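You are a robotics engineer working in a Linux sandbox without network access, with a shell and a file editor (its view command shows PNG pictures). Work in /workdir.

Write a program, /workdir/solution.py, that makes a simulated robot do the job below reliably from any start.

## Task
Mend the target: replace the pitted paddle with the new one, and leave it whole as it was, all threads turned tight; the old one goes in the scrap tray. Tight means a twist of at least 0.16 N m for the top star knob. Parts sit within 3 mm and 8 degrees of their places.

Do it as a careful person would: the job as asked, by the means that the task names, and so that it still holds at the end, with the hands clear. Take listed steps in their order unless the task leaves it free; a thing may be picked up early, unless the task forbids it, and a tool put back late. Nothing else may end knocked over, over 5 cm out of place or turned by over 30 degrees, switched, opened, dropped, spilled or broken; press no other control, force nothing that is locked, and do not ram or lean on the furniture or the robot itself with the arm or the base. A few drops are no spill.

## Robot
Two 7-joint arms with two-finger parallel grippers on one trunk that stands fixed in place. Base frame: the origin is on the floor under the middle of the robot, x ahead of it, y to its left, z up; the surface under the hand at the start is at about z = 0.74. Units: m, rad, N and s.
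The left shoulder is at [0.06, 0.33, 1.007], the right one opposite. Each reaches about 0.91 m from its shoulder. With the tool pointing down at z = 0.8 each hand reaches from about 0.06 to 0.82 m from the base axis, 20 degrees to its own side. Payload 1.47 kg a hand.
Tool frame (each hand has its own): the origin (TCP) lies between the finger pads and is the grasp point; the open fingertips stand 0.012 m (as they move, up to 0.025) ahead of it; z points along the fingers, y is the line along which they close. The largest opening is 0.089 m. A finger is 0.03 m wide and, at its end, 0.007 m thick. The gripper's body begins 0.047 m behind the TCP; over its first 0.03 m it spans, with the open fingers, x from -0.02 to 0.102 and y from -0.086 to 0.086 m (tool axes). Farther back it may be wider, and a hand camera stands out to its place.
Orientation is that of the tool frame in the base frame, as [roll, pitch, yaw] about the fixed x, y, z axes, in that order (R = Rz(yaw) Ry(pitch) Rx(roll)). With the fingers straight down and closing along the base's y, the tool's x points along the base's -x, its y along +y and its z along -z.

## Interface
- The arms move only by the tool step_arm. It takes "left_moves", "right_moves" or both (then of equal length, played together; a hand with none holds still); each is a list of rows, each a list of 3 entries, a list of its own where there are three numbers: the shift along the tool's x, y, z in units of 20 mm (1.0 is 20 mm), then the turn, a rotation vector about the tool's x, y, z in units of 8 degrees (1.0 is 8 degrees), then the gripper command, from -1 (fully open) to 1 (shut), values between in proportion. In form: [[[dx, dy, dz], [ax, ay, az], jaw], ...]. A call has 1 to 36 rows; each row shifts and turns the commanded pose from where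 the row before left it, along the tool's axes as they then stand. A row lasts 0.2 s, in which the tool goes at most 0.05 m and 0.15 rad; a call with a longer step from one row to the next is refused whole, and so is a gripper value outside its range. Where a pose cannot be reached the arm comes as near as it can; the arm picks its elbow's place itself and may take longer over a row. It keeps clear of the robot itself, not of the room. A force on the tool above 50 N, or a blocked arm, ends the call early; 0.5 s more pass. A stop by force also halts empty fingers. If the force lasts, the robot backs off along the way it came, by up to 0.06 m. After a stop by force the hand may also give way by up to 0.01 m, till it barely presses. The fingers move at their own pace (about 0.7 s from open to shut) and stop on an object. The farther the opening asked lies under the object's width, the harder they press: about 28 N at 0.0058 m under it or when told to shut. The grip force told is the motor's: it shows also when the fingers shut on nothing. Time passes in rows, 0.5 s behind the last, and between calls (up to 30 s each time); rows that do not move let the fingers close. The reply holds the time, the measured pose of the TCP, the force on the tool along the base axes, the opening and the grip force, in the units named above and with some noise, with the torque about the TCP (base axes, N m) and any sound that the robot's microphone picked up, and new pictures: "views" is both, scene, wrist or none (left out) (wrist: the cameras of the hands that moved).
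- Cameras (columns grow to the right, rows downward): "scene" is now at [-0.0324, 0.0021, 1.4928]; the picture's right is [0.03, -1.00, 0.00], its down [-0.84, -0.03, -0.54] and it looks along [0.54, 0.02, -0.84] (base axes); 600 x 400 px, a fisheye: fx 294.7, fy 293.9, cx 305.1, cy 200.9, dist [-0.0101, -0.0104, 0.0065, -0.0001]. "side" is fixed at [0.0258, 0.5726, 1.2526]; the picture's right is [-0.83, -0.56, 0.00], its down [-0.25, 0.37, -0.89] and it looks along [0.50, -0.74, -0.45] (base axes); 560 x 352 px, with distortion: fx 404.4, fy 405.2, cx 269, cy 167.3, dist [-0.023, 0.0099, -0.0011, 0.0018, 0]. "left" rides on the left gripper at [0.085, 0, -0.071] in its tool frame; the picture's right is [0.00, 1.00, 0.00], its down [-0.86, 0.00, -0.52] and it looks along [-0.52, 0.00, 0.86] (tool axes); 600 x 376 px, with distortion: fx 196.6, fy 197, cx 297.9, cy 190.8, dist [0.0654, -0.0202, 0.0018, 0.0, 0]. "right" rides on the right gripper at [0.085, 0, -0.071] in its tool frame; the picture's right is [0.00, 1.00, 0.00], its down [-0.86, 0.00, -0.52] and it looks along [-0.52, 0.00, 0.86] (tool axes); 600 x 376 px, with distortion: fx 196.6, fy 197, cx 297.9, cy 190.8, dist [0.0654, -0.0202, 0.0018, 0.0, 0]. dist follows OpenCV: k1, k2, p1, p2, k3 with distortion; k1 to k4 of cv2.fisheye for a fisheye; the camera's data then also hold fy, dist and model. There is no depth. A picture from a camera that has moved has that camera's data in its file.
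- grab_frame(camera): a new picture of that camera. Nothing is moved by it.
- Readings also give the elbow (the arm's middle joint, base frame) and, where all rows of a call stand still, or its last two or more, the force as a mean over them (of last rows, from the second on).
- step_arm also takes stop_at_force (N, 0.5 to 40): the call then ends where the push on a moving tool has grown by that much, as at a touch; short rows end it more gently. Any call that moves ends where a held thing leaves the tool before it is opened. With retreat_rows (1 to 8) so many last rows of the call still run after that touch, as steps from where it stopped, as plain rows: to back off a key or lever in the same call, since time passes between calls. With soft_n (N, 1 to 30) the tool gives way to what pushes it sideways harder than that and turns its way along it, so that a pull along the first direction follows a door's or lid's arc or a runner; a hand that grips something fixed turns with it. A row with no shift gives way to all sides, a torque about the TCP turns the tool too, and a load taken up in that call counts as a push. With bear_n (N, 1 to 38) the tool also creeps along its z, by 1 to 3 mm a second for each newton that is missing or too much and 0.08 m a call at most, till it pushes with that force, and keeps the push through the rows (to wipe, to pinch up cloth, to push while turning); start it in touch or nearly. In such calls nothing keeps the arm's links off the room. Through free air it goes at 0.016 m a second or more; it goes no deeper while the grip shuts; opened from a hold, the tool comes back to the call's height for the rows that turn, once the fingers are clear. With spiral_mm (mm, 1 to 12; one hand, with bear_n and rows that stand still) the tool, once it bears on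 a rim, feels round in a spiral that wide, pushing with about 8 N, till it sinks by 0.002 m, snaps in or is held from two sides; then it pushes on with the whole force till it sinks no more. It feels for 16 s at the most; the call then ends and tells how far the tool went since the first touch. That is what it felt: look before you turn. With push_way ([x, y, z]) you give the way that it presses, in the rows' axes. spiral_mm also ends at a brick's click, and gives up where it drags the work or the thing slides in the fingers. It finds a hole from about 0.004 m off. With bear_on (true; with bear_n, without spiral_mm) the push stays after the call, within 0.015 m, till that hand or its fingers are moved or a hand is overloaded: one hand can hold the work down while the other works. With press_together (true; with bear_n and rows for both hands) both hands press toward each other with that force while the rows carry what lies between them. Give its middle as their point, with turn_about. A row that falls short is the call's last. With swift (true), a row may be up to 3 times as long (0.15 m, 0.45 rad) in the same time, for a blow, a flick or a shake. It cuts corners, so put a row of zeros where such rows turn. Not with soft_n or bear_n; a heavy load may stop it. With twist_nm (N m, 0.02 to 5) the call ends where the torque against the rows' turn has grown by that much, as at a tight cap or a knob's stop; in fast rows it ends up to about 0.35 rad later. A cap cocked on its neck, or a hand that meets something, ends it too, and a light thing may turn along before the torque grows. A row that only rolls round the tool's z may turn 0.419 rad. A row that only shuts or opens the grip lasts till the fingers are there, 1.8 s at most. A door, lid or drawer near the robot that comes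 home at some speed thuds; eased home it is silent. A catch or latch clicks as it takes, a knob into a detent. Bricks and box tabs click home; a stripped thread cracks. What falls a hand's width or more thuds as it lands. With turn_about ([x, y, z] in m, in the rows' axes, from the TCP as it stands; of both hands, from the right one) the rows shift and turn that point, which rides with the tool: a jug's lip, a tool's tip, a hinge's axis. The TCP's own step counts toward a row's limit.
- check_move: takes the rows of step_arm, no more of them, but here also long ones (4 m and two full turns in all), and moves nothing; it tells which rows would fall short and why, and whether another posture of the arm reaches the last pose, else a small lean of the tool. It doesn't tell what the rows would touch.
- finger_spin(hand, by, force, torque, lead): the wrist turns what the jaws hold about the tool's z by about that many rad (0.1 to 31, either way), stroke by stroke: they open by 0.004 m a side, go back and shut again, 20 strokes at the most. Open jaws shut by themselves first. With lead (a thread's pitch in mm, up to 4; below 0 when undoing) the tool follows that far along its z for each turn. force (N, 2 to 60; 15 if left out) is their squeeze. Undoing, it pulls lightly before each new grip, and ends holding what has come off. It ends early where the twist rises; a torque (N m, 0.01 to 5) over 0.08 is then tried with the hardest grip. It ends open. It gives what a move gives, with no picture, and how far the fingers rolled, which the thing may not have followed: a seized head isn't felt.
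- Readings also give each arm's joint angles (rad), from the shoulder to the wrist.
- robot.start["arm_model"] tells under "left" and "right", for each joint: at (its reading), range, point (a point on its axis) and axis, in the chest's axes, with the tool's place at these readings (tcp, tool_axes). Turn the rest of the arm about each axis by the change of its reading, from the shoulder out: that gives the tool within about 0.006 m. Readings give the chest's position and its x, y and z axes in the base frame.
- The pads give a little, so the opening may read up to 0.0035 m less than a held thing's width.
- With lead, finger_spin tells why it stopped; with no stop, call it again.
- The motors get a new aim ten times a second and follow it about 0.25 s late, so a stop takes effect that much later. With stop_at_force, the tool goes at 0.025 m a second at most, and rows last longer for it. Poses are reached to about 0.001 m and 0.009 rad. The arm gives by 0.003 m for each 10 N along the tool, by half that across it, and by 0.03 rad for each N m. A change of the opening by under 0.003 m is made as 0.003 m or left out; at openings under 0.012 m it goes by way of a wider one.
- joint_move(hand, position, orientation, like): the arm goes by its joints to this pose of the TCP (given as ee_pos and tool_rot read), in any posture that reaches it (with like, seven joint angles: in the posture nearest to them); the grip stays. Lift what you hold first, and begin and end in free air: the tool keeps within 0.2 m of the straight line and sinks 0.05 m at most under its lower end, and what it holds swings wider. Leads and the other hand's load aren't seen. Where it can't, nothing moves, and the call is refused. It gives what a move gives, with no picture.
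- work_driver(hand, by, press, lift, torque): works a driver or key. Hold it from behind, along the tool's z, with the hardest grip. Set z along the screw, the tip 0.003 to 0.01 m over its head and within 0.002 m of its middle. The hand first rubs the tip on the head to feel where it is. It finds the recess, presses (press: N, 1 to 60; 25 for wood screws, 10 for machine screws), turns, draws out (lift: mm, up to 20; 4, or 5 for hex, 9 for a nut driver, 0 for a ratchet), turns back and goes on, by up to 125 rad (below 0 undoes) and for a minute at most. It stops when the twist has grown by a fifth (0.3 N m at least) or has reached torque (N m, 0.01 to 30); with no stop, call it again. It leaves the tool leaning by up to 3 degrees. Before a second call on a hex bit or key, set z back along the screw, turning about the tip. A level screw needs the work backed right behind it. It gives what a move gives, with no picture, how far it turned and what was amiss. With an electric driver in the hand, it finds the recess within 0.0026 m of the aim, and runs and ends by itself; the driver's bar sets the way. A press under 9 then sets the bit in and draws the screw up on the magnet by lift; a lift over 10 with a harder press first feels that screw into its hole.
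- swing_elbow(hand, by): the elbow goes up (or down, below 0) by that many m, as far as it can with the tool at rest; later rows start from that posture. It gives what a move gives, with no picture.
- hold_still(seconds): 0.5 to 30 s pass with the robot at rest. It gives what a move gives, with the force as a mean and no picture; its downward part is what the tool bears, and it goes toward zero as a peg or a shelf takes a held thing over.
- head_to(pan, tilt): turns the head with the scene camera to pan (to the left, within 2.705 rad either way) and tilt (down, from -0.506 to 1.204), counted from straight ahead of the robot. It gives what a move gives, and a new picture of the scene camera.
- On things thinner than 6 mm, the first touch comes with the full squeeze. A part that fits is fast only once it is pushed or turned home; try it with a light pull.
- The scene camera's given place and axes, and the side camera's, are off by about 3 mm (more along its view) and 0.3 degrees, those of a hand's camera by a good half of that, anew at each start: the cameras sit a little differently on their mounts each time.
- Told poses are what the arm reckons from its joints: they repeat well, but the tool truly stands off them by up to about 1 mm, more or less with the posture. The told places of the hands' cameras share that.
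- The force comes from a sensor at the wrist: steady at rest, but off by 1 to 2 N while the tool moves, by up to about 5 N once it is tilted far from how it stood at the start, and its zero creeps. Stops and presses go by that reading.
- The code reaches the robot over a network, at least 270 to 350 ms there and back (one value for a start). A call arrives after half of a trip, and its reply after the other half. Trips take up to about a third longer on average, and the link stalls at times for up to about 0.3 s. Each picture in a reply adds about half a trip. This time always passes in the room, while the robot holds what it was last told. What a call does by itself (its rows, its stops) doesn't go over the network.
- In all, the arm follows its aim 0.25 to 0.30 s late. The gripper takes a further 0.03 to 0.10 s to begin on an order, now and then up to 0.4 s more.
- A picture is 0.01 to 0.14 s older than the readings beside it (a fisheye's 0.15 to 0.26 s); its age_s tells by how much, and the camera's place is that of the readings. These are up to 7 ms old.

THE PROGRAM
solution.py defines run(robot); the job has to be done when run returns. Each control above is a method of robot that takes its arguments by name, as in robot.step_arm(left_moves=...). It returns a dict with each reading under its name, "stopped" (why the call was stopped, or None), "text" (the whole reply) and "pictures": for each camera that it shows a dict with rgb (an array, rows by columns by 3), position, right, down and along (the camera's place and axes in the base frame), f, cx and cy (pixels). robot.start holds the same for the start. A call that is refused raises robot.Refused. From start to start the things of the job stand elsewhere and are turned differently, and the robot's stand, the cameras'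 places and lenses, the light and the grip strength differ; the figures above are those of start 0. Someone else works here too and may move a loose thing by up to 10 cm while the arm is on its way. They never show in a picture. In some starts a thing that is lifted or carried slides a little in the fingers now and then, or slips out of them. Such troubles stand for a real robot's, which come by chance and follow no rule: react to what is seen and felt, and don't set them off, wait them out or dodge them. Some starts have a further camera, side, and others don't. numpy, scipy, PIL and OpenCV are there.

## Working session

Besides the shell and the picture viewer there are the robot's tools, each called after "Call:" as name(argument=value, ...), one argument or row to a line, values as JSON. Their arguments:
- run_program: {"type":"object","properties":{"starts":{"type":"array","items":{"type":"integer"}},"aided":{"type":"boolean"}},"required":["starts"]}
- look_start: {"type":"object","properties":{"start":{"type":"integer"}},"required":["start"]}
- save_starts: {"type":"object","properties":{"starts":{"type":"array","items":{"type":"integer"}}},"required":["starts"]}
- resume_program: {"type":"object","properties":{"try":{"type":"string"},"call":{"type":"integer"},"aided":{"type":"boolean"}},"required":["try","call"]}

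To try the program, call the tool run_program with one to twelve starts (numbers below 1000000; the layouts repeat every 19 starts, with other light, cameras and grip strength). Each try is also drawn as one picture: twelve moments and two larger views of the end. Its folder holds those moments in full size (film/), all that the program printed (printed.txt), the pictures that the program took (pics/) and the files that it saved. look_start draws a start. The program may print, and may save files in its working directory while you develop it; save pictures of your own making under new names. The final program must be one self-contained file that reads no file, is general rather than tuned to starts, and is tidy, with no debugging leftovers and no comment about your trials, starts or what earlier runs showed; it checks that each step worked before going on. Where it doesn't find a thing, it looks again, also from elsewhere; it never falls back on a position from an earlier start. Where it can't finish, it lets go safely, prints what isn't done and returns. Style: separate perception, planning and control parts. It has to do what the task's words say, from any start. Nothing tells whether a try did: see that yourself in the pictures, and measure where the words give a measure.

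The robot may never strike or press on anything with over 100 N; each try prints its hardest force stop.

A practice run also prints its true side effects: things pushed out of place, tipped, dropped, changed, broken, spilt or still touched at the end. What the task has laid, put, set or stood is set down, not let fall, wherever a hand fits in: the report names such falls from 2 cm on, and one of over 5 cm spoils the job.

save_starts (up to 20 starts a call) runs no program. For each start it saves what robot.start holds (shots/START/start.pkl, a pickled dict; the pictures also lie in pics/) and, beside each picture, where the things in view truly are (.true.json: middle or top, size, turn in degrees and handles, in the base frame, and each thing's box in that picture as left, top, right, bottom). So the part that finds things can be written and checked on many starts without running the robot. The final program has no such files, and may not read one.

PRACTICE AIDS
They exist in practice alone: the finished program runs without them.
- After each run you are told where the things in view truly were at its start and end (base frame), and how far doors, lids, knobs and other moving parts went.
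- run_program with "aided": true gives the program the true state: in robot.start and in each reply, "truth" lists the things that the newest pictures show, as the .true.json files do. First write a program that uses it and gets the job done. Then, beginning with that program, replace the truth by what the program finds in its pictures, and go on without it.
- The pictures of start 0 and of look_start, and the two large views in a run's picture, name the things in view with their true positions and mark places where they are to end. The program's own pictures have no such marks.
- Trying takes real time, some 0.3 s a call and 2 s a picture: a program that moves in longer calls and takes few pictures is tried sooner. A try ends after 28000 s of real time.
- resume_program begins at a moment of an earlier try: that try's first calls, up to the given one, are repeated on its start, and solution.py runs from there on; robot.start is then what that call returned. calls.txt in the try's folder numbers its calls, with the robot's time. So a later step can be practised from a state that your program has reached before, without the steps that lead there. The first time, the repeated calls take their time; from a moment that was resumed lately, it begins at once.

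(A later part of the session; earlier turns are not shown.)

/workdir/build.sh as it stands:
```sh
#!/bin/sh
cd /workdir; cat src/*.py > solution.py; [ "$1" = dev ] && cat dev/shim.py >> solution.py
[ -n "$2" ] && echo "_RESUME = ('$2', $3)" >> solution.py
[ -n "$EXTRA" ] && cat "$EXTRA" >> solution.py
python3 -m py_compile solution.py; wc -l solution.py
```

Call:
run_program(
  starts=[210,211,212,213,214,215,216,217,218,223,227,228],
)

```text
start 210: the program ran to its end; ended at 608 s after 255 calls; force stops 0; side effects: none; picture: runs/034_start210/film.png
truly, at the start (base frame, m): target stand middle [0.392, -0.056, 0.826], turned -19.0 degrees; white paddle middle [0.43, -0.069, 0.789], turned -19.0 degrees; brass sleeve middle [0.392, -0.056, 0.813], turned -19.0 degrees; new paddle middle [0.284, -0.213, 0.756], turned -28.0 degrees; brass sleeve middle [0.392, -0.056, 0.861], turned -19.0 degrees; yellow paddle middle [0.43, -0.069, 0.884], turned -19.0 degrees; top star knob middle [0.392, -0.056, 0.914], turned -19.0 degrees; pitted paddle middle [0.354, -0.043, 0.837], turned 161.0 degrees; scrap tray top [0.385, 0.19, 0.744], turned -90.0 degrees; scrap tray middle [0.385, 0.19, 0.755], turned -90.0 degrees; wooden peg block middle [0.383, -0.225, 0.765], turned -94.0 degrees
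truly, at the end (base frame, m): target stand middle [0.391, -0.053, 0.826], turned -21.0 degrees; white paddle middle [0.429, -0.068, 0.789], turned -21.0 degrees; brass sleeve middle [0.391, -0.053, 0.813], turned -21.0 degrees; new paddle middle [0.354, -0.038, 0.836], turned 159.0 degrees; brass sleeve middle [0.391, -0.053, 0.861], turned 14.0 degrees; yellow paddle middle [0.429, -0.068, 0.884], turned -22.0 degrees; top star knob middle [0.391, -0.053, 0.914], turned -67.0 degrees; pitted paddle middle [0.383, 0.192, 0.763], turned 58.0 degrees; scrap tray top [0.385, 0.19, 0.744], turned -90.0 degrees; patch pack middle [0.295, -0.38, 0.749], turned -86.0 degrees; mop box middle [0.395, -0.38, 0.748], turned -86.0 degrees; wooden peg block middle [0.383, -0.225, 0.765], turned -94.0 degrees; mailer left inner wall middle [0.33, -0.508, 0.741], turned to 0.0 degrees (shut 90.0, open 0.0); mailer left wall top middle [0.33, -0.54, 0.741], turned to 0.0 degrees (shut 90.0, open 0.0); mailer left outer wall middle [0.33, -0.572, 0.741], turned to -0.0 degrees (shut 90.0, open 0.0); mailer left front ear middle [0.246, -0.58, 0.741], turned to -0.0 degrees (shut 90.0, open 0.0)
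truly, parts that move: mailer left inner wall turns from 90 (shut) to 0 (open) degrees: 0 at the start, 0 to 0 on the way, 0 at the end; mailer left wall top turns from 90 (shut) to 0 (open) degrees: 0 at the start, 0 to 0 on the way, 0 at the end; mailer left outer wall turns from 90 (shut) to 0 (open) degrees: -0 at the start, -0 to -0 on the way, -0 at the end; mailer left front ear turns from 90 (shut) to 0 (open) degrees: -0 at the start, -0 to -0 on the way, -0 at the end; mailer left lid wing turns from 90 (shut) to 0 (open) degrees: 0 at the start, 0 to 0 on the way, 0 at the end; mailer left back ear turns from 90 (shut) to 0 (open) degrees: 0 at the start, 0 to 0 on the way, 0 at the end

start 211: the program ran to its end; ended at 616 s after 235 calls; force stops 0; side effects: none; picture: runs/034_start211/film.png
truly, at the start (base frame, m): target stand middle [0.454, -0.075, 0.826], turned -98.0 degrees; white paddle middle [0.449, -0.115, 0.789], turned -98.0 degrees; brass sleeve middle [0.454, -0.075, 0.813], turned -98.0 degrees; new paddle middle [0.278, -0.196, 0.759], turned -65.0 degrees; brass sleeve middle [0.454, -0.075, 0.861], turned -98.0 degrees; yellow paddle middle [0.449, -0.115, 0.884], turned -98.0 degrees; top star knob middle [0.454, -0.075, 0.914], turned -98.0 degrees; pitted paddle middle [0.46, -0.035, 0.837], turned 82.0 degrees; scrap tray top [0.435, 0.14, 0.744], turned -90.0 degrees; scrap tray middle [0.435, 0.14, 0.755], turned -90.0 degrees; wooden peg block middle [0.402, -0.288, 0.765], turned -80.0 degrees; patch pack middle [0.345, -0.43, 0.749], turned -86.0 degrees; target leaflet middle [0.678, -0.151, 0.873], turned -100.0 degrees; mop box middle [0.445, -0.43, 0.748], turned -86.0 degrees
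truly, at the end (base frame, m): target stand middle [0.454, -0.075, 0.826], turned -98.0 degrees; white paddle middle [0.449, -0.115, 0.789], turned -98.0 degrees; brass sleeve middle [0.454, -0.075, 0.813], turned -98.0 degrees; new paddle middle [0.461, -0.035, 0.836], turned 81.0 degrees; brass sleeve middle [0.455, -0.075, 0.861], turned 12.0 degrees; yellow paddle middle [0.448, -0.115, 0.884], turned -98.0 degrees; top star knob middle [0.454, -0.075, 0.914], turned -94.0 degrees; pitted paddle middle [0.433, 0.141, 0.763], turned 52.0 degrees; scrap tray top [0.435, 0.14, 0.744], turned -90.0 degrees; patch pack middle [0.345, -0.43, 0.749], turned -86.0 degrees; wooden peg block middle [0.402, -0.288, 0.765], turned -80.0 degrees; mop box middle [0.445, -0.43, 0.748], turned -86.0 degrees; mailer left inner wall middle [0.38, -0.558, 0.741], turned to 0.0 degrees (shut 90.0, open 0.0); mailer left wall top middle [0.38, -0.59, 0.741], turned to 0.0 degrees (shut 90.0, open 0.0); mailer left outer wall middle [0.38, -0.622, 0.741], turned to -0.0 degrees (shut 90.0, open 0.0); mailer left front ear middle [0.296, -0.63, 0.741], turned to -0.0 degrees (shut 90.0, open 0.0)
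truly, parts that move: mailer left inner wall turns from 90 (shut) to 0 (open) degrees: 0 at the start, 0 to 0 on the way, 0 at the end; mailer left wall top turns from 90 (shut) to 0 (open) degrees: 0 at the start, 0 to 0 on the way, 0 at the end; mailer left outer wall turns from 90 (shut) to 0 (open) degrees: -0 at the start, -0 to -0 on the way, -0 at the end; mailer left front ear turns from 90 (shut) to 0 (open) degrees: -0 at the start, -0 to -0 on the way, -0 at the end; mailer left lid wing turns from 90 (shut) to 0 (open) degrees: 0 at the start, 0 to 0 on the way, 0 at the end; mailer left back ear turns from 90 (shut) to 0 (open) degrees: 0 at the start, 0 to 0 on the way, 0 at the end

start 212: the program ran to its end; ended at 572 s after 232 calls; force stops 0; side effects: none; picture: runs/034_start212/film.png
truly, at the start (base frame, m): target stand middle [0.478, -0.062, 0.826], turned -51.0 degrees; white paddle middle [0.503, -0.094, 0.789], turned -51.0 degrees; brass sleeve middle [0.478, -0.062, 0.813], turned -51.0 degrees; new paddle middle [0.257, -0.282, 0.773], turned -141.0 degrees; brass sleeve middle [0.478, -0.062, 0.861], turned -51.0 degrees; yellow paddle middle [0.503, -0.094, 0.884], turned -51.0 degrees; top star knob middle [0.478, -0.062, 0.914], turned -51.0 degrees; pitted paddle middle [0.453, -0.03, 0.836], turned 129.0 degrees; scrap tray top [0.385, 0.14, 0.744], turned -90.0 degrees; scrap tray middle [0.385, 0.14, 0.755], turned -90.0 degrees; wooden peg block middle [0.34, -0.273, 0.765], turned -101.0 degrees; target leaflet middle [0.697, -0.137, 0.873], turned -91.0 degrees
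truly, at the end (base frame, m): target stand middle [0.478, -0.062, 0.826], turned -52.0 degrees; white paddle middle [0.503, -0.093, 0.789], turned -52.0 degrees; brass sleeve middle [0.478, -0.061, 0.813], turned -52.0 degrees; new paddle middle [0.452, -0.03, 0.836], turned 129.0 degrees; brass sleeve middle [0.478, -0.061, 0.861], turned -6.0 degrees; yellow paddle middle [0.503, -0.093, 0.884], turned -52.0 degrees; top star knob middle [0.478, -0.062, 0.914], turned -51.0 degrees; pitted paddle middle [0.386, 0.142, 0.763], turned 55.0 degrees; scrap tray top [0.385, 0.14, 0.744], turned -90.0 degrees; patch pack middle [0.295, -0.43, 0.749], turned -86.0 degrees; wooden peg block middle [0.34, -0.273, 0.765], turned -101.0 degrees; mop box middle [0.395, -0.43, 0.748], turned -86.0 degrees; mailer left inner wall middle [0.33, -0.558, 0.741], turned to 0.0 degrees (shut 90.0, open 0.0); mailer left wall top middle [0.33, -0.59, 0.741], turned to 0.0 degrees (shut 90.0, open 0.0); mailer left outer wall middle [0.33, -0.622, 0.741], turned to -0.0 degrees (shut 90.0, open 0.0)
truly, parts that move: mailer left inner wall turns from 90 (shut) to 0 (open) degrees: 0 at the start, 0 to 0 on the way, 0 at the end; mailer left wall top turns from 90 (shut) to 0 (open) degrees: 0 at the start, 0 to 0 on the way, 0 at the end; mailer left outer wall turns from 90 (shut) to 0 (open) degrees: -0 at the start, -0 to -0 on the way, -0 at the end; mailer left lid wing turns from 90 (shut) to 0 (open) degrees: 0 at the start, 0 to 0 on the way, 0 at the end; mailer left back ear turns from 90 (shut) to 0 (open) degrees: 0 at the start, 0 to 0 on the way, 0 at the end; mailer left front ear turns from 90 (shut) to 0 (open) degrees: -0 at the start, -0 to -0 on the way, -0 at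 the end

start 213: the program ran to its end; ended at 656 s after 260 calls; force stops 0; side effects: none; picture: runs/034_start213/film.png
truly, at the start (base frame, m): target stand middle [0.395, -0.177, 0.826], turned -94.0 degrees; white paddle middle [0.392, -0.217, 0.789], turned -94.0 degrees; brass sleeve middle [0.395, -0.177, 0.813], turned -94.0 degrees; new paddle middle [0.576, -0.223, 0.759], turned -43.0 degrees; brass sleeve middle [0.395, -0.176, 0.861], turned -94.0 degrees; yellow paddle middle [0.392, -0.217, 0.884], turned -94.0 degrees; top star knob middle [0.395, -0.177, 0.914], turned -94.0 degrees; pitted paddle middle [0.398, -0.136, 0.837], turned 86.0 degrees; scrap tray top [0.435, 0.04, 0.744], turned -90.0 degrees; scrap tray middle [0.435, 0.04, 0.755], turned -90.0 degrees
truly, at the end (base frame, m): target stand middle [0.394, -0.177, 0.826], turned -94.0 degrees; white paddle middle [0.392, -0.217, 0.789], turned -94.0 degrees; brass sleeve middle [0.394, -0.176, 0.813], turned -94.0 degrees; new paddle middle [0.397, -0.136, 0.836], turned 86.0 degrees; brass sleeve middle [0.394, -0.176, 0.861], turned 33.0 degrees; yellow paddle middle [0.392, -0.217, 0.884], turned -94.0 degrees; top star knob middle [0.394, -0.177, 0.914], turned -73.0 degrees; pitted paddle middle [0.436, 0.04, 0.763], turned 45.0 degrees; scrap tray top [0.435, 0.041, 0.744], turned -90.0 degrees; wooden peg block middle [0.44, -0.37, 0.765], turned -90.0 degrees; patch pack middle [0.345, -0.53, 0.749], turned -86.0 degrees; mop box middle [0.445, -0.53, 0.748], turned -86.0 degrees
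truly, parts that move: mailer left inner wall turns from 90 (shut) to 0 (open) degrees: 0 at the start, 0 to 0 on the way, 0 at the end
Trying to put back the yellow paddle: the part slipped out of the fingers

start 214: the program ran to its end; ended at 901 s after 371 calls; force stops 0; side effects: none; picture: runs/034_start214/film.png
truly, at the start (base frame, m): target stand middle [0.621, -0.069, 0.826], turned -98.0 degrees; white paddle middle [0.615, -0.109, 0.789], turned -98.0 degrees; brass sleeve middle [0.621, -0.069, 0.813], turned -98.0 degrees; new paddle middle [0.453, -0.145, 0.759], turned 136.0 degrees; brass sleeve middle [0.621, -0.069, 0.861], turned -98.0 degrees; yellow paddle middle [0.615, -0.109, 0.884], turned -98.0 degrees; top star knob middle [0.621, -0.069, 0.914], turned -98.0 degrees; pitted paddle middle [0.626, -0.029, 0.836], turned 82.0 degrees; scrap tray top [0.485, 0.14, 0.744], turned -90.0 degrees; wooden peg block middle [0.49, -0.27, 0.765], turned -90.0 degrees
truly, at the end (base frame, m): target stand middle [0.622, -0.07, 0.826], turned -88.0 degrees; white paddle middle [0.622, -0.11, 0.789], turned -90.0 degrees; brass sleeve middle [0.621, -0.07, 0.813], turned -89.0 degrees; new paddle middle [0.62, -0.029, 0.836], turned 92.0 degrees; brass sleeve middle [0.622, -0.069, 0.861], turned 39.0 degrees; yellow paddle middle [0.622, -0.11, 0.884], turned -89.0 degrees; top star knob middle [0.622, -0.07, 0.914], turned -134.0 degrees; pitted paddle middle [0.486, 0.143, 0.763], turned 48.0 degrees; scrap tray top [0.485, 0.14, 0.744], turned -90.0 degrees; patch pack middle [0.395, -0.43, 0.749], turned -86.0 degrees; mop box middle [0.495, -0.43, 0.748], turned -86.0 degrees; wooden peg block middle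 [0.49, -0.27, 0.765], turned -90.0 degrees; mailer left inner wall middle [0.43, -0.558, 0.741], turned to 0.0 degrees (shut 90.0, open 0.0); mailer left wall top middle [0.43, -0.59, 0.741], turned to 0.0 degrees (shut 90.0, open 0.0); mailer left front ear middle [0.346, -0.63, 0.741], turned to -0.0 degrees (shut 90.0, open 0.0)
truly, parts that move: mailer left inner wall turns from 90 (shut) to 0 (open) degrees: 0 at the start, 0 to 0 on the way, 0 at the end; mailer left wall top turns from 90 (shut) to 0 (open) degrees: 0 at the start, 0 to 0 on the way, 0 at the end; mailer left front ear turns from 90 (shut) to 0 (open) degrees: -0 at the start, -0 to -0 on the way, -0 at the end; mailer left back ear turns from 90 (shut) to 0 (open) degrees: 0 at the start, 0 to 0 on the way, 0 at the end; mailer left lid wing turns from 90 (shut) to 0 (open) degrees: 0 at the start, 0 to 0 on the way, 0 at the end
Trying to put back the sleeve: the fingers did not get hold of the upper sleeve
Trying to screw the knob on tight: the knob does not go down the post
Trying to screw the knob on tight: the knob does not come off
Trying to screw the knob on tight: the knob does not come off
Trying to screw the knob on tight: the knob does not come off
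Trying to screw the knob on tight: the knob does not come off
Trying to screw the knob on tight: the knob does not come off

start 215: the program ran to its end; ended at 634 s after 269 calls; force stops 0; side effects: none; picture: runs/034_start215/film.png
truly, at the start (base frame, m): target stand middle [0.474, -0.197, 0.826], turned -100.0 degrees; white paddle middle [0.467, -0.237, 0.789], turned -100.0 degrees; brass sleeve middle [0.474, -0.197, 0.813], turned -100.0 degrees; new paddle middle [0.437, -0.456, 0.746], turned -12.0 degrees; brass sleeve middle [0.474, -0.197, 0.861], turned -100.0 degrees; yellow paddle middle [0.467, -0.237, 0.884], turned -100.0 degrees; top star knob middle [0.474, -0.197, 0.914], turned -100.0 degrees; pitted paddle middle [0.482, -0.157, 0.837], turned 80.0 degrees; scrap tray top [0.435, 0.04, 0.744], turned -90.0 degrees; scrap tray middle [0.435, 0.04, 0.755], turned -90.0 degrees
truly, at the end (base frame, m): target stand middle [0.474, -0.197, 0.826], turned -100.0 degrees; white paddle middle [0.467, -0.236, 0.789], turned -100.0 degrees; brass sleeve middle [0.474, -0.197, 0.813], turned -101.0 degrees; new paddle middle [0.482, -0.157, 0.836], turned 78.0 degrees; brass sleeve middle [0.474, -0.197, 0.861], turned 27.0 degrees; yellow paddle middle [0.467, -0.237, 0.884], turned -100.0 degrees; top star knob middle [0.474, -0.197, 0.914], turned -154.0 degrees; pitted paddle middle [0.435, 0.041, 0.763], turned 45.0 degrees; scrap tray top [0.435, 0.04, 0.744], turned -90.0 degrees; patch pack middle [0.345, -0.53, 0.749], turned -86.0 degrees; wooden peg block middle [0.503, -0.392, 0.765], turned -101.0 degrees; mop box middle [0.445, -0.532, 0.748], turned -86.0 degrees
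truly, parts that move: mailer left inner wall turns from 90 (shut) to 0 (open) degrees: 0 at the start, 0 to 0 on the way, 0 at the end; mailer left wall top turns from 90 (shut) to 0 (open) degrees: 0 at the start, 0 to 0 on the way, 0 at the end; mailer left outer wall turns from 90 (shut) to 0 (open) degrees: -0 at the start, -0 to -0 on the way, -0 at the end; mailer left back ear turns from 90 (shut) to 0 (open) degrees: 0 at the start, 0 to 0 on the way, 0 at the end; mailer left lid wing turns from 90 (shut) to 0 (open) degrees: 0 at the start, 0 to 0 on the way, 0 at the end

start 216: the program ran to its end; ended at 720 s after 299 calls; force stops 0; side effects: none; picture: runs/034_start216/film.png
truly, at the start (base frame, m): target stand middle [0.372, -0.078, 0.826], turned -105.0 degrees; white paddle middle [0.362, -0.117, 0.789], turned -105.0 degrees; brass sleeve middle [0.372, -0.078, 0.813], turned -105.0 degrees; new paddle middle [0.262, -0.239, 0.759], turned -100.0 degrees; brass sleeve middle [0.373, -0.078, 0.861], turned -105.0 degrees; yellow paddle middle [0.362, -0.117, 0.884], turned -105.0 degrees; top star knob middle [0.372, -0.078, 0.914], turned -105.0 degrees; pitted paddle middle [0.383, -0.039, 0.836], turned 75.0 degrees; scrap tray top [0.385, 0.14, 0.744], turned -90.0 degrees; wooden peg block middle [0.39, -0.27, 0.765], turned -90.0 degrees; target leaflet middle [0.659, -0.07, 0.873], turned -104.0 degrees; mop box middle [0.395, -0.43, 0.748], turned -86.0 degrees; scrap tray middle [0.385, 0.14, 0.755], turned -90.0 degrees; patch pack middle [0.295, -0.43, 0.749], turned -86.0 degrees
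truly, at the end (base frame, m): target stand middle [0.372, -0.078, 0.826], turned -105.0 degrees; white paddle middle [0.367, -0.118, 0.789], turned -97.0 degrees; brass sleeve middle [0.372, -0.078, 0.813], turned -97.0 degrees; new paddle middle [0.382, -0.039, 0.836], turned 76.0 degrees; brass sleeve middle [0.373, -0.078, 0.861], turned 3.0 degrees; yellow paddle middle [0.361, -0.117, 0.884], turned -106.0 degrees; top star knob middle [0.372, -0.078, 0.914], turned 34.0 degrees; pitted paddle middle [0.384, 0.139, 0.763], turned 55.0 degrees; scrap tray top [0.385, 0.14, 0.744], turned -90.0 degrees; patch pack middle [0.295, -0.43, 0.749], turned -86.0 degrees; mop box middle [0.395, -0.43, 0.748], turned -86.0 degrees; wooden peg block middle [0.39, -0.27, 0.765], turned -90.0 degrees; mailer left inner wall middle [0.33, -0.558, 0.741], turned to 0.0 degrees (shut 90.0, open 0.0); mailer left wall top middle [0.33, -0.59, 0.741], turned to 0.0 degrees (shut 90.0, open 0.0); mailer left outer wall middle [0.33, -0.622, 0.741], turned to -0.0 degrees (shut 90.0, open 0.0)
truly, parts that move: mailer left inner wall turns from 90 (shut) to 0 (open) degrees: 0 at the start, 0 to 0 on the way, 0 at the end; mailer left wall top turns from 90 (shut) to 0 (open) degrees: 0 at the start, 0 to 0 on the way, 0 at the end; mailer left outer wall turns from 90 (shut) to 0 (open) degrees: -0 at the start, -0 to -0 on the way, -0 at the end; mailer left lid wing turns from 90 (shut) to 0 (open) degrees: 0 at the start, 0 to 0 on the way, 0 at the end; mailer left back ear turns from 90 (shut) to 0 (open) degrees: 0 at the start, 0 to 0 on the way, 0 at the end; mailer left front ear turns from 90 (shut) to 0 (open) degrees: -0 at the start, -0 to -0 on the way, -0 at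 the end
Trying to put on the new paddle: the part slipped out of the fingers
Trying to put on the new paddle: the new paddle lay awkwardly and has to be picked up anew

start 217: the program ran to its end; ended at 639 s after 255 calls; force stops 0; side effects: none; picture: runs/034_start217/film.png
truly, at the start (base frame, m): target stand middle [0.478, -0.116, 0.826], turned -94.0 degrees; white paddle middle [0.475, -0.157, 0.789], turned -94.0 degrees; brass sleeve middle [0.478, -0.116, 0.813], turned -94.0 degrees; new paddle middle [0.61, -0.265, 0.759], turned -34.0 degrees; brass sleeve middle [0.478, -0.116, 0.861], turned -94.0 degrees; yellow paddle middle [0.475, -0.157, 0.884], turned -94.0 degrees; top star knob middle [0.478, -0.116, 0.914], turned -94.0 degrees; pitted paddle middle [0.481, -0.076, 0.837], turned 86.0 degrees; scrap tray top [0.535, 0.09, 0.744], turned -90.0 degrees; scrap tray middle [0.535, 0.09, 0.755], turned -90.0 degrees; wooden peg block middle [0.53, -0.319, 0.765], turned -106.0 degrees
truly, at the end (base frame, m): target stand middle [0.478, -0.116, 0.826], turned -94.0 degrees; white paddle middle [0.475, -0.156, 0.789], turned -94.0 degrees; brass sleeve middle [0.478, -0.116, 0.813], turned -94.0 degrees; new paddle middle [0.48, -0.076, 0.837], turned 87.0 degrees; brass sleeve middle [0.478, -0.116, 0.861], turned 80.0 degrees; yellow paddle middle [0.475, -0.156, 0.884], turned -93.0 degrees; top star knob middle [0.478, -0.116, 0.914], turned 156.0 degrees; pitted paddle middle [0.535, 0.092, 0.763], turned 42.0 degrees; scrap tray top [0.535, 0.09, 0.744], turned -90.0 degrees; patch pack middle [0.445, -0.48, 0.749], turned -86.0 degrees; wooden peg block middle [0.53, -0.319, 0.765], turned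 -106.0 degrees; mop box middle [0.545, -0.48, 0.748], turned -86.0 degrees
truly, parts that move: mailer left inner wall turns from 90 (shut) to 0 (open) degrees: 0 at the start, 0 to 0 on the way, 0 at the end; mailer left wall top turns from 90 (shut) to 0 (open) degrees: 0 at the start, 0 to 0 on the way, 0 at the end; mailer left back ear turns from 90 (shut) to 0 (open) degrees: 0 at the start, 0 to 0 on the way, 0 at the end; mailer left outer wall turns from 90 (shut) to 0 (open) degrees: -0 at the start, -0 to -0 on the way, -0 at the end; mailer left front ear turns from 90 (shut) to 0 (open) degrees: -0 at the start, -0 to -0 on the way, -0 at the end
Trying to put back the sleeve: the fingers did not get hold of the upper sleeve

start 218: the program ran to its end; ended at 629 s after 239 calls; force stops 0; side effects: none; picture: runs/034_start218/film.png
truly, at the start (base frame, m): target stand middle [0.488, -0.082, 0.826], turned -72.0 degrees; white paddle middle [0.501, -0.12, 0.789], turned -72.0 degrees; brass sleeve middle [0.488, -0.082, 0.813], turned -72.0 degrees; new paddle middle [0.443, -0.276, 0.773], turned 179.0 degrees; brass sleeve middle [0.488, -0.081, 0.861], turned -72.0 degrees; yellow paddle middle [0.501, -0.12, 0.884], turned -72.0 degrees; top star knob middle [0.488, -0.082, 0.914], turned -72.0 degrees; pitted paddle middle [0.476, -0.043, 0.836], turned 108.0 degrees; scrap tray top [0.435, 0.14, 0.744], turned -90.0 degrees; wooden peg block middle [0.42, -0.284, 0.765], turned -106.0 degrees; scrap tray middle [0.435, 0.14, 0.755], turned -90.0 degrees; patch pack middle [0.345, -0.43, 0.749], turned -86.0 degrees
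truly, at the end (base frame, m): target stand middle [0.488, -0.082, 0.826], turned -72.0 degrees; white paddle middle [0.501, -0.12, 0.789], turned -72.0 degrees; brass sleeve middle [0.488, -0.081, 0.813], turned -72.0 degrees; new paddle middle [0.476, -0.043, 0.836], turned 107.0 degrees; brass sleeve middle [0.488, -0.081, 0.861], turned 36.0 degrees; yellow paddle middle [0.501, -0.12, 0.884], turned -71.0 degrees; top star knob middle [0.488, -0.082, 0.914], turned -95.0 degrees; pitted paddle middle [0.435, 0.141, 0.763], turned 52.0 degrees; scrap tray top [0.435, 0.14, 0.744], turned -90.0 degrees; patch pack middle [0.345, -0.43, 0.749], turned -86.0 degrees; wooden peg block middle [0.42, -0.287, 0.765], turned -107.0 degrees; mop box middle [0.445, -0.43, 0.748], turned -86.0 degrees; mailer left inner wall middle [0.38, -0.558, 0.741], turned to 0.0 degrees (shut 90.0, open 0.0); mailer left wall top middle [0.38, -0.59, 0.741], turned to 0.0 degrees (shut 90.0, open 0.0); mailer left outer wall middle [0.38, -0.622, 0.741], turned to -0.0 degrees (shut 90.0, open 0.0); mailer left front ear middle [0.296, -0.63, 0.741], turned to -0.0 degrees (shut 90.0, open 0.0)
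truly, parts that move: mailer left inner wall turns from 90 (shut) to 0 (open) degrees: 0 at the start, 0 to 0 on the way, 0 at the end; mailer left wall top turns from 90 (shut) to 0 (open) degrees: 0 at the start, 0 to 0 on the way, 0 at the end; mailer left outer wall turns from 90 (shut) to 0 (open) degrees: -0 at the start, -0 to -0 on the way, -0 at the end; mailer left front ear turns from 90 (shut) to 0 (open) degrees: -0 at the start, -0 to -0 on the way, -0 at the end; mailer left lid wing turns from 90 (shut) to 0 (open) degrees: 0 at the start, 0 to 0 on the way, 0 at the end; mailer left back ear turns from 90 (shut) to 0 (open) degrees: 0 at the start, 0 to 0 on the way, 0 at the end

start 223: the program ran to its end; ended at 827 s after 346 calls; force stops 0; side effects: none; picture: runs/034_start223/film.png
truly, at the start (base frame, m): target stand middle [0.475, -0.221, 0.826], turned -96.0 degrees; white paddle middle [0.47, -0.261, 0.789], turned -96.0 degrees; brass sleeve middle [0.475, -0.221, 0.813], turned -96.0 degrees; new paddle middle [0.315, -0.508, 0.746], turned -159.0 degrees; brass sleeve middle [0.475, -0.221, 0.861], turned -96.0 degrees; yellow paddle middle [0.47, -0.261, 0.884], turned -96.0 degrees; top star knob middle [0.475, -0.221, 0.914], turned -96.0 degrees; pitted paddle middle [0.479, -0.181, 0.837], turned 84.0 degrees; scrap tray top [0.385, -0.01, 0.744], turned -90.0 degrees; wooden peg block middle [0.398, -0.424, 0.765], turned -92.0 degrees; mop box middle [0.395, -0.58, 0.748], turned -86.0 degrees; patch pack middle [0.295, -0.584, 0.749], turned -86.0 degrees; scrap tray middle [0.385, -0.01, 0.755], turned -90.0 degrees
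truly, at the end (base frame, m): target stand middle [0.475, -0.221, 0.826], turned -96.0 degrees; white paddle middle [0.47, -0.261, 0.789], turned -96.0 degrees; brass sleeve middle [0.475, -0.221, 0.813], turned -97.0 degrees; new paddle middle [0.479, -0.181, 0.836], turned 84.0 degrees; brass sleeve middle [0.475, -0.221, 0.861], turned 117.0 degrees; yellow paddle middle [0.471, -0.261, 0.884], turned -96.0 degrees; top star knob middle [0.475, -0.221, 0.914], turned -95.0 degrees; pitted paddle middle [0.387, -0.01, 0.763], turned 44.0 degrees; scrap tray top [0.385, -0.01, 0.744], turned -90.0 degrees; wooden peg block middle [0.398, -0.424, 0.765], turned -92.0 degrees; patch pack middle [0.295, -0.584, 0.749], turned -86.0 degrees; mop box middle [0.395, -0.58, 0.748], turned -86.0 degrees
truly, parts that move: mailer left inner wall turns from 90 (shut) to 0 (open) degrees: 0 at the start, 0 to 0 on the way, 0 at the end; mailer left wall top turns from 90 (shut) to 0 (open) degrees: 0 at the start, 0 to 0 on the way, 0 at the end; mailer left outer wall turns from 90 (shut) to 0 (open) degrees: -0 at the start, -0 to -0 on the way, -0 at the end; mailer left back ear turns from 90 (shut) to 0 (open) degrees: 0 at the start, 0 to 0 on the way, 0 at the end; mailer left lid wing turns from 90 (shut) to 0 (open) degrees: 0 at the start, 0 to 0 on the way, 0 at the end
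Trying to put back the sleeve: the part slipped out of the fingers
Trying to put back the sleeve: the upper sleeve lay awkwardly and has to be picked up anew
Trying to put back the sleeve: the right arm did not get where it was sent
Trying to put back the sleeve: the upper sleeve is not where it was

start 227: the program ran to its end; ended at 624 s after 239 calls; force stops 0; side effects: none; picture: runs/034_start227/film.png
truly, at the start (base frame, m): target stand middle [0.392, -0.096, 0.826], turned -113.0 degrees; white paddle middle [0.377, -0.133, 0.789], turned -113.0 degrees; brass sleeve middle [0.392, -0.096, 0.813], turned -113.0 degrees; new paddle middle [0.51, -0.321, 0.773], turned -43.0 degrees; brass sleeve middle [0.393, -0.096, 0.861], turned -113.0 degrees; yellow paddle middle [0.377, -0.133, 0.884], turned -113.0 degrees; top star knob middle [0.392, -0.096, 0.914], turned -113.0 degrees; pitted paddle middle [0.408, -0.059, 0.836], turned 67.0 degrees; scrap tray top [0.435, 0.14, 0.744], turned -90.0 degrees; scrap tray middle [0.435, 0.14, 0.755], turned -90.0 degrees
truly, at the end (base frame, m): target stand middle [0.392, -0.096, 0.826], turned -112.0 degrees; white paddle middle [0.377, -0.133, 0.789], turned -113.0 degrees; brass sleeve middle [0.392, -0.096, 0.813], turned -113.0 degrees; new paddle middle [0.408, -0.059, 0.836], turned 66.0 degrees; brass sleeve middle [0.392, -0.096, 0.861], turned 43.0 degrees; yellow paddle middle [0.377, -0.133, 0.884], turned -112.0 degrees; top star knob middle [0.392, -0.096, 0.914], turned -89.0 degrees; pitted paddle middle [0.433, 0.14, 0.763], turned 52.0 degrees; scrap tray top [0.435, 0.141, 0.744], turned -90.0 degrees; patch pack middle [0.345, -0.43, 0.749], turned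 -86.0 degrees; mop box middle [0.445, -0.43, 0.748], turned -86.0 degrees; wooden peg block middle [0.488, -0.303, 0.765], turned -86.0 degrees; mailer left inner wall middle [0.38, -0.558, 0.741], turned to 0.0 degrees (shut 90.0, open 0.0); mailer left wall top middle [0.38, -0.59, 0.741], turned to 0.0 degrees (shut 90.0, open 0.0); mailer left outer wall middle [0.38, -0.622, 0.741], turned to -0.0 degrees (shut 90.0, open 0.0); mailer left front ear middle [0.296, -0.63, 0.741], turned to -0.0 degrees (shut 90.0, open 0.0)
truly, parts that move: mailer left inner wall turns from 90 (shut) to 0 (open) degrees: 0 at the start, 0 to 0 on the way, 0 at the end; mailer left wall top turns from 90 (shut) to 0 (open) degrees: 0 at the start, 0 to 0 on the way, 0 at the end; mailer left outer wall turns from 90 (shut) to 0 (open) degrees: -0 at the start, -0 to -0 on the way, -0 at the end; mailer left front ear turns from 90 (shut) to 0 (open) degrees: -0 at the start, -0 to -0 on the way, -0 at the end; mailer left lid wing turns from 90 (shut) to 0 (open) degrees: 0 at the start, 0 to 0 on the way, 0 at the end; mailer left back ear turns from 90 (shut) to 0 (open) degrees: 0 at the start, 0 to 0 on the way, 0 at the end

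start 228: the program ran to its end; ended at 609 s after 253 calls; force stops 0; side effects: none; picture: runs/034_start228/film.png
truly, at the start (base frame, m): target stand middle [0.546, -0.087, 0.826], turned -110.0 degrees; white paddle middle [0.532, -0.125, 0.789], turned -110.0 degrees; brass sleeve middle [0.546, -0.087, 0.813], turned -110.0 degrees; new paddle middle [0.398, -0.357, 0.746], turned 168.0 degrees; brass sleeve middle [0.546, -0.086, 0.861], turned -110.0 degrees; yellow paddle middle [0.532, -0.125, 0.884], turned -110.0 degrees; top star knob middle [0.546, -0.087, 0.914], turned -110.0 degrees; pitted paddle middle [0.56, -0.049, 0.837], turned 70.0 degrees; scrap tray top [0.485, 0.14, 0.744], turned -90.0 degrees; scrap tray middle [0.485, 0.14, 0.755], turned -90.0 degrees; wooden peg block middle [0.442, -0.272, 0.765], turned -97.0 degrees
truly, at the end (base frame, m): target stand middle [0.545, -0.087, 0.826], turned -110.0 degrees; white paddle middle [0.532, -0.124, 0.789], turned -110.0 degrees; brass sleeve middle [0.546, -0.086, 0.813], turned -110.0 degrees; new paddle middle [0.559, -0.048, 0.836], turned 70.0 degrees; brass sleeve middle [0.546, -0.086, 0.861], turned -53.0 degrees; yellow paddle middle [0.533, -0.125, 0.884], turned -109.0 degrees; top star knob middle [0.545, -0.087, 0.914], turned -115.0 degrees; pitted paddle middle [0.487, 0.138, 0.763], turned 47.0 degrees; scrap tray top [0.485, 0.14, 0.744], turned -90.0 degrees; patch pack middle [0.395, -0.43, 0.749], turned -86.0 degrees; wooden peg block middle [0.442, -0.272, 0.765], turned -97.0 degrees; mop box middle [0.495, -0.43, 0.748], turned -86.0 degrees; mailer left inner wall middle [0.43, -0.558, 0.741], turned to 0.0 degrees (shut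 90.0, open 0.0); mailer left wall top middle [0.43, -0.59, 0.741], turned to 0.0 degrees (shut 90.0, open 0.0); mailer left front ear middle [0.346, -0.63, 0.741], turned to -0.0 degrees (shut 90.0, open 0.0)
truly, parts that move: mailer left inner wall turns from 90 (shut) to 0 (open) degrees: 0 at the start, 0 to 0 on the way, 0 at the end; mailer left wall top turns from 90 (shut) to 0 (open) degrees: 0 at the start, 0 to 0 on the way, 0 at the end; mailer left front ear turns from 90 (shut) to 0 (open) degrees: -0 at the start, -0 to -0 on the way, -0 at the end; mailer left back ear turns from 90 (shut) to 0 (open) degrees: 0 at the start, 0 to 0 on the way, 0 at the end; mailer left lid wing turns from 90 (shut) to 0 (open) degrees: 0 at the start, 0 to 0 on the way, 0 at the end; mailer left outer wall turns from 90 (shut) to 0 (open) degrees: -0 at the start, -0 to -0 on the way, -0 at the end
```

```bash
cd /workdir; cp solution.py fallback_v4.py; ./build.sh dev
```

```text
2029 solution.py
```

Call:
run_program(
  starts=[214,216,210,223],
  aided=true,
)

```text
start 214: the program ran to its end; ended at 574 s after 232 calls; force stops 0; side effects: none; picture: runs/035_start214/film.png
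truly, at the start (base frame, m): target stand middle [0.621, -0.069, 0.826], turned -98.0 degrees; white paddle middle [0.615, -0.109, 0.789], turned -98.0 degrees; brass sleeve middle [0.621, -0.069, 0.813], turned -98.0 degrees; new paddle middle [0.453, -0.145, 0.759], turned 136.0 degrees; brass sleeve middle [0.621, -0.069, 0.861], turned -98.0 degrees; yellow paddle middle [0.615, -0.109, 0.884], turned -98.0 degrees; top star knob middle [0.621, -0.069, 0.914], turned -98.0 degrees; pitted paddle middle [0.626, -0.029, 0.836], turned 82.0 degrees; scrap tray top [0.485, 0.14, 0.744], turned -90.0 degrees; wooden peg block middle [0.49, -0.27, 0.765], turned -90.0 degrees
truly, at the end (base frame, m): target stand middle [0.621, -0.069, 0.826], turned -98.0 degrees; white paddle middle [0.616, -0.109, 0.789], turned -98.0 degrees; brass sleeve middle [0.621, -0.069, 0.813], turned -97.0 degrees; new paddle middle [0.626, -0.029, 0.836], turned 83.0 degrees; brass sleeve middle [0.621, -0.069, 0.861], turned -12.0 degrees; yellow paddle middle [0.615, -0.109, 0.884], turned -98.0 degrees; top star knob middle [0.621, -0.069, 0.914], turned 168.0 degrees; pitted paddle middle [0.485, 0.142, 0.763], turned 48.0 degrees; scrap tray top [0.485, 0.14, 0.744], turned -90.0 degrees; patch pack middle [0.395, -0.43, 0.749], turned -86.0 degrees; mop box middle [0.495, -0.43, 0.748], turned -86.0 degrees; wooden peg block middle [0.49, -0.27, 0.765], turned -90.0 degrees; mailer left inner wall middle [0.43, -0.558, 0.741], turned to 0.0 degrees (shut 90.0, open 0.0); mailer left wall top middle [0.43, -0.59, 0.741], turned to 0.0 degrees (shut 90.0, open 0.0); mailer left front ear middle [0.346, -0.63, 0.741], turned to -0.0 degrees (shut 90.0, open 0.0)
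truly, parts that move: mailer left inner wall turns from 90 (shut) to 0 (open) degrees: 0 at the start, 0 to 0 on the way, 0 at the end; mailer left wall top turns from 90 (shut) to 0 (open) degrees: 0 at the start, 0 to 0 on the way, 0 at the end; mailer left front ear turns from 90 (shut) to 0 (open) degrees: -0 at the start, -0 to -0 on the way, -0 at the end; mailer left back ear turns from 90 (shut) to 0 (open) degrees: 0 at the start, 0 to 0 on the way, 0 at the end; mailer left lid wing turns from 90 (shut) to 0 (open) degrees: 0 at the start, 0 to 0 on the way, 0 at the end

start 216: the program ran to its end; ended at 591 s after 241 calls; force stops 0; side effects: none; picture: runs/035_start216/film.png
truly, at the start (base frame, m): target stand middle [0.372, -0.078, 0.826], turned -105.0 degrees; white paddle middle [0.362, -0.117, 0.789], turned -105.0 degrees; brass sleeve middle [0.372, -0.078, 0.813], turned -105.0 degrees; new paddle middle [0.262, -0.239, 0.759], turned -100.0 degrees; brass sleeve middle [0.373, -0.078, 0.861], turned -105.0 degrees; yellow paddle middle [0.362, -0.117, 0.884], turned -105.0 degrees; top star knob middle [0.372, -0.078, 0.914], turned -105.0 degrees; pitted paddle middle [0.383, -0.039, 0.836], turned 75.0 degrees; scrap tray top [0.385, 0.14, 0.744], turned -90.0 degrees; wooden peg block middle [0.39, -0.27, 0.765], turned -90.0 degrees; target leaflet middle [0.659, -0.07, 0.873], turned -104.0 degrees; mop box middle [0.395, -0.43, 0.748], turned -86.0 degrees; scrap tray middle [0.385, 0.14, 0.755], turned -90.0 degrees; patch pack middle [0.295, -0.43, 0.749], turned -86.0 degrees
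truly, at the end (base frame, m): target stand middle [0.372, -0.078, 0.826], turned -105.0 degrees; white paddle middle [0.362, -0.117, 0.789], turned -105.0 degrees; brass sleeve middle [0.372, -0.078, 0.813], turned -105.0 degrees; new paddle middle [0.383, -0.039, 0.836], turned 75.0 degrees; brass sleeve middle [0.372, -0.078, 0.861], turned -73.0 degrees; yellow paddle middle [0.363, -0.117, 0.884], turned -103.0 degrees; top star knob middle [0.372, -0.078, 0.914], turned 27.0 degrees; pitted paddle middle [0.384, 0.139, 0.763], turned 55.0 degrees; scrap tray top [0.385, 0.14, 0.744], turned -90.0 degrees; patch pack middle [0.295, -0.43, 0.749], turned -86.0 degrees; mop box middle [0.395, -0.43, 0.748], turned -86.0 degrees; wooden peg block middle [0.39, -0.27, 0.765], turned -90.0 degrees; mailer left inner wall middle [0.33, -0.558, 0.741], turned to 0.0 degrees (shut 90.0, open 0.0); mailer left wall top middle [0.33, -0.59, 0.741], turned to 0.0 degrees (shut 90.0, open 0.0); mailer left outer wall middle [0.33, -0.622, 0.741], turned to -0.0 degrees (shut 90.0, open 0.0)
truly, parts that move: mailer left inner wall turns from 90 (shut) to 0 (open) degrees: 0 at the start, 0 to 0 on the way, 0 at the end; mailer left wall top turns from 90 (shut) to 0 (open) degrees: 0 at the start, 0 to 0 on the way, 0 at the end; mailer left outer wall turns from 90 (shut) to 0 (open) degrees: -0 at the start, -0 to -0 on the way, -0 at the end; mailer left lid wing turns from 90 (shut) to 0 (open) degrees: 0 at the start, 0 to 0 on the way, 0 at the end; mailer left back ear turns from 90 (shut) to 0 (open) degrees: 0 at the start, 0 to 0 on the way, 0 at the end

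start 210: the program ran to its end; ended at 748 s after 302 calls; force stops 0; side effects: none; picture: runs/035_start210/film.png
truly, at the start (base frame, m): target stand middle [0.392, -0.056, 0.826], turned -19.0 degrees; white paddle middle [0.43, -0.069, 0.789], turned -19.0 degrees; brass sleeve middle [0.392, -0.056, 0.813], turned -19.0 degrees; new paddle middle [0.284, -0.213, 0.756], turned -28.0 degrees; brass sleeve middle [0.392, -0.056, 0.861], turned -19.0 degrees; yellow paddle middle [0.43, -0.069, 0.884], turned -19.0 degrees; top star knob middle [0.392, -0.056, 0.914], turned -19.0 degrees; pitted paddle middle [0.354, -0.043, 0.837], turned 161.0 degrees; scrap tray top [0.385, 0.19, 0.744], turned -90.0 degrees; scrap tray middle [0.385, 0.19, 0.755], turned -90.0 degrees; wooden peg block middle [0.383, -0.225, 0.765], turned -94.0 degrees
truly, at the end (base frame, m): target stand middle [0.392, -0.056, 0.826], turned -19.0 degrees; white paddle middle [0.43, -0.069, 0.789], turned -19.0 degrees; brass sleeve middle [0.392, -0.056, 0.813], turned -19.0 degrees; new paddle middle [0.354, -0.043, 0.836], turned 161.0 degrees; brass sleeve middle [0.392, -0.056, 0.861], turned -85.0 degrees; yellow paddle middle [0.431, -0.068, 0.884], turned -18.0 degrees; top star knob middle [0.392, -0.056, 0.914], turned 113.0 degrees; pitted paddle middle [0.384, 0.191, 0.763], turned 58.0 degrees; scrap tray top [0.385, 0.19, 0.744], turned -90.0 degrees; patch pack middle [0.295, -0.38, 0.749], turned -86.0 degrees; mop box middle [0.395, -0.38, 0.748], turned -86.0 degrees; wooden peg block middle [0.383, -0.225, 0.765], turned -94.0 degrees; mailer left inner wall middle [0.33, -0.508, 0.741], turned to 0.0 degrees (shut 90.0, open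 0.0); mailer left wall top middle [0.33, -0.54, 0.741], turned to 0.0 degrees (shut 90.0, open 0.0); mailer left outer wall middle [0.33, -0.572, 0.741], turned to -0.0 degrees (shut 90.0, open 0.0); mailer left front ear middle [0.246, -0.58, 0.741], turned to -0.0 degrees (shut 90.0, open 0.0)
truly, parts that move: mailer left inner wall turns from 90 (shut) to 0 (open) degrees: 0 at the start, 0 to 0 on the way, 0 at the end; mailer left wall top turns from 90 (shut) to 0 (open) degrees: 0 at the start, 0 to 0 on the way, 0 at the end; mailer left outer wall turns from 90 (shut) to 0 (open) degrees: -0 at the start, -0 to -0 on the way, -0 at the end; mailer left front ear turns from 90 (shut) to 0 (open) degrees: -0 at the start, -0 to -0 on the way, -0 at the end; mailer left lid wing turns from 90 (shut) to 0 (open) degrees: 0 at the start, 0 to 0 on the way, 0 at the end; mailer left back ear turns from 90 (shut) to 0 (open) degrees: 0 at the start, 0 to 0 on the way, 0 at the end
286 Trying to put on the new paddle: the right arm did not get where it was sent
409 Trying to put back the sleeve: the part slipped out of the fingers

start 223: the program ran to its end; ended at 652 s after 276 calls; force stops 0; side effects: none; picture: runs/035_start223/film.png
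truly, at the start (base frame, m): target stand middle [0.475, -0.221, 0.826], turned -96.0 degrees; white paddle middle [0.47, -0.261, 0.789], turned -96.0 degrees; brass sleeve middle [0.475, -0.221, 0.813], turned -96.0 degrees; new paddle middle [0.315, -0.508, 0.746], turned -159.0 degrees; brass sleeve middle [0.475, -0.221, 0.861], turned -96.0 degrees; yellow paddle middle [0.47, -0.261, 0.884], turned -96.0 degrees; top star knob middle [0.475, -0.221, 0.914], turned -96.0 degrees; pitted paddle middle [0.479, -0.181, 0.837], turned 84.0 degrees; scrap tray top [0.385, -0.01, 0.744], turned -90.0 degrees; wooden peg block middle [0.398, -0.424, 0.765], turned -92.0 degrees; mop box middle [0.395, -0.58, 0.748], turned -86.0 degrees; patch pack middle [0.295, -0.584, 0.749], turned -86.0 degrees; scrap tray middle [0.385, -0.01, 0.755], turned -90.0 degrees
truly, at the end (base frame, m): target stand middle [0.475, -0.221, 0.826], turned -96.0 degrees; white paddle middle [0.47, -0.261, 0.789], turned -96.0 degrees; brass sleeve middle [0.475, -0.221, 0.813], turned -96.0 degrees; new paddle middle [0.478, -0.181, 0.836], turned 85.0 degrees; brass sleeve middle [0.475, -0.221, 0.861], turned -110.0 degrees; yellow paddle middle [0.47, -0.261, 0.884], turned -96.0 degrees; top star knob middle [0.475, -0.221, 0.914], turned -96.0 degrees; pitted paddle middle [0.387, -0.009, 0.763], turned 45.0 degrees; scrap tray top [0.385, -0.01, 0.744], turned -90.0 degrees; wooden peg block middle [0.398, -0.424, 0.765], turned -92.0 degrees; patch pack middle [0.295, -0.584, 0.749], turned -86.0 degrees; mop box middle [0.395, -0.58, 0.748], turned -86.0 degrees
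truly, parts that move: mailer left inner wall turns from 90 (shut) to 0 (open) degrees: 0 at the start, 0 to 0 on the way, 0 at the end; mailer left wall top turns from 90 (shut) to 0 (open) degrees: 0 at the start, 0 to 0 on the way, 0 at the end; mailer left outer wall turns from 90 (shut) to 0 (open) degrees: -0 at the start, -0 to -0 on the way, -0 at the end; mailer left back ear turns from 90 (shut) to 0 (open) degrees: 0 at the start, 0 to 0 on the way, 0 at the end
399 Trying to put back the sleeve: the fingers did not get hold of the upper sleeve
```

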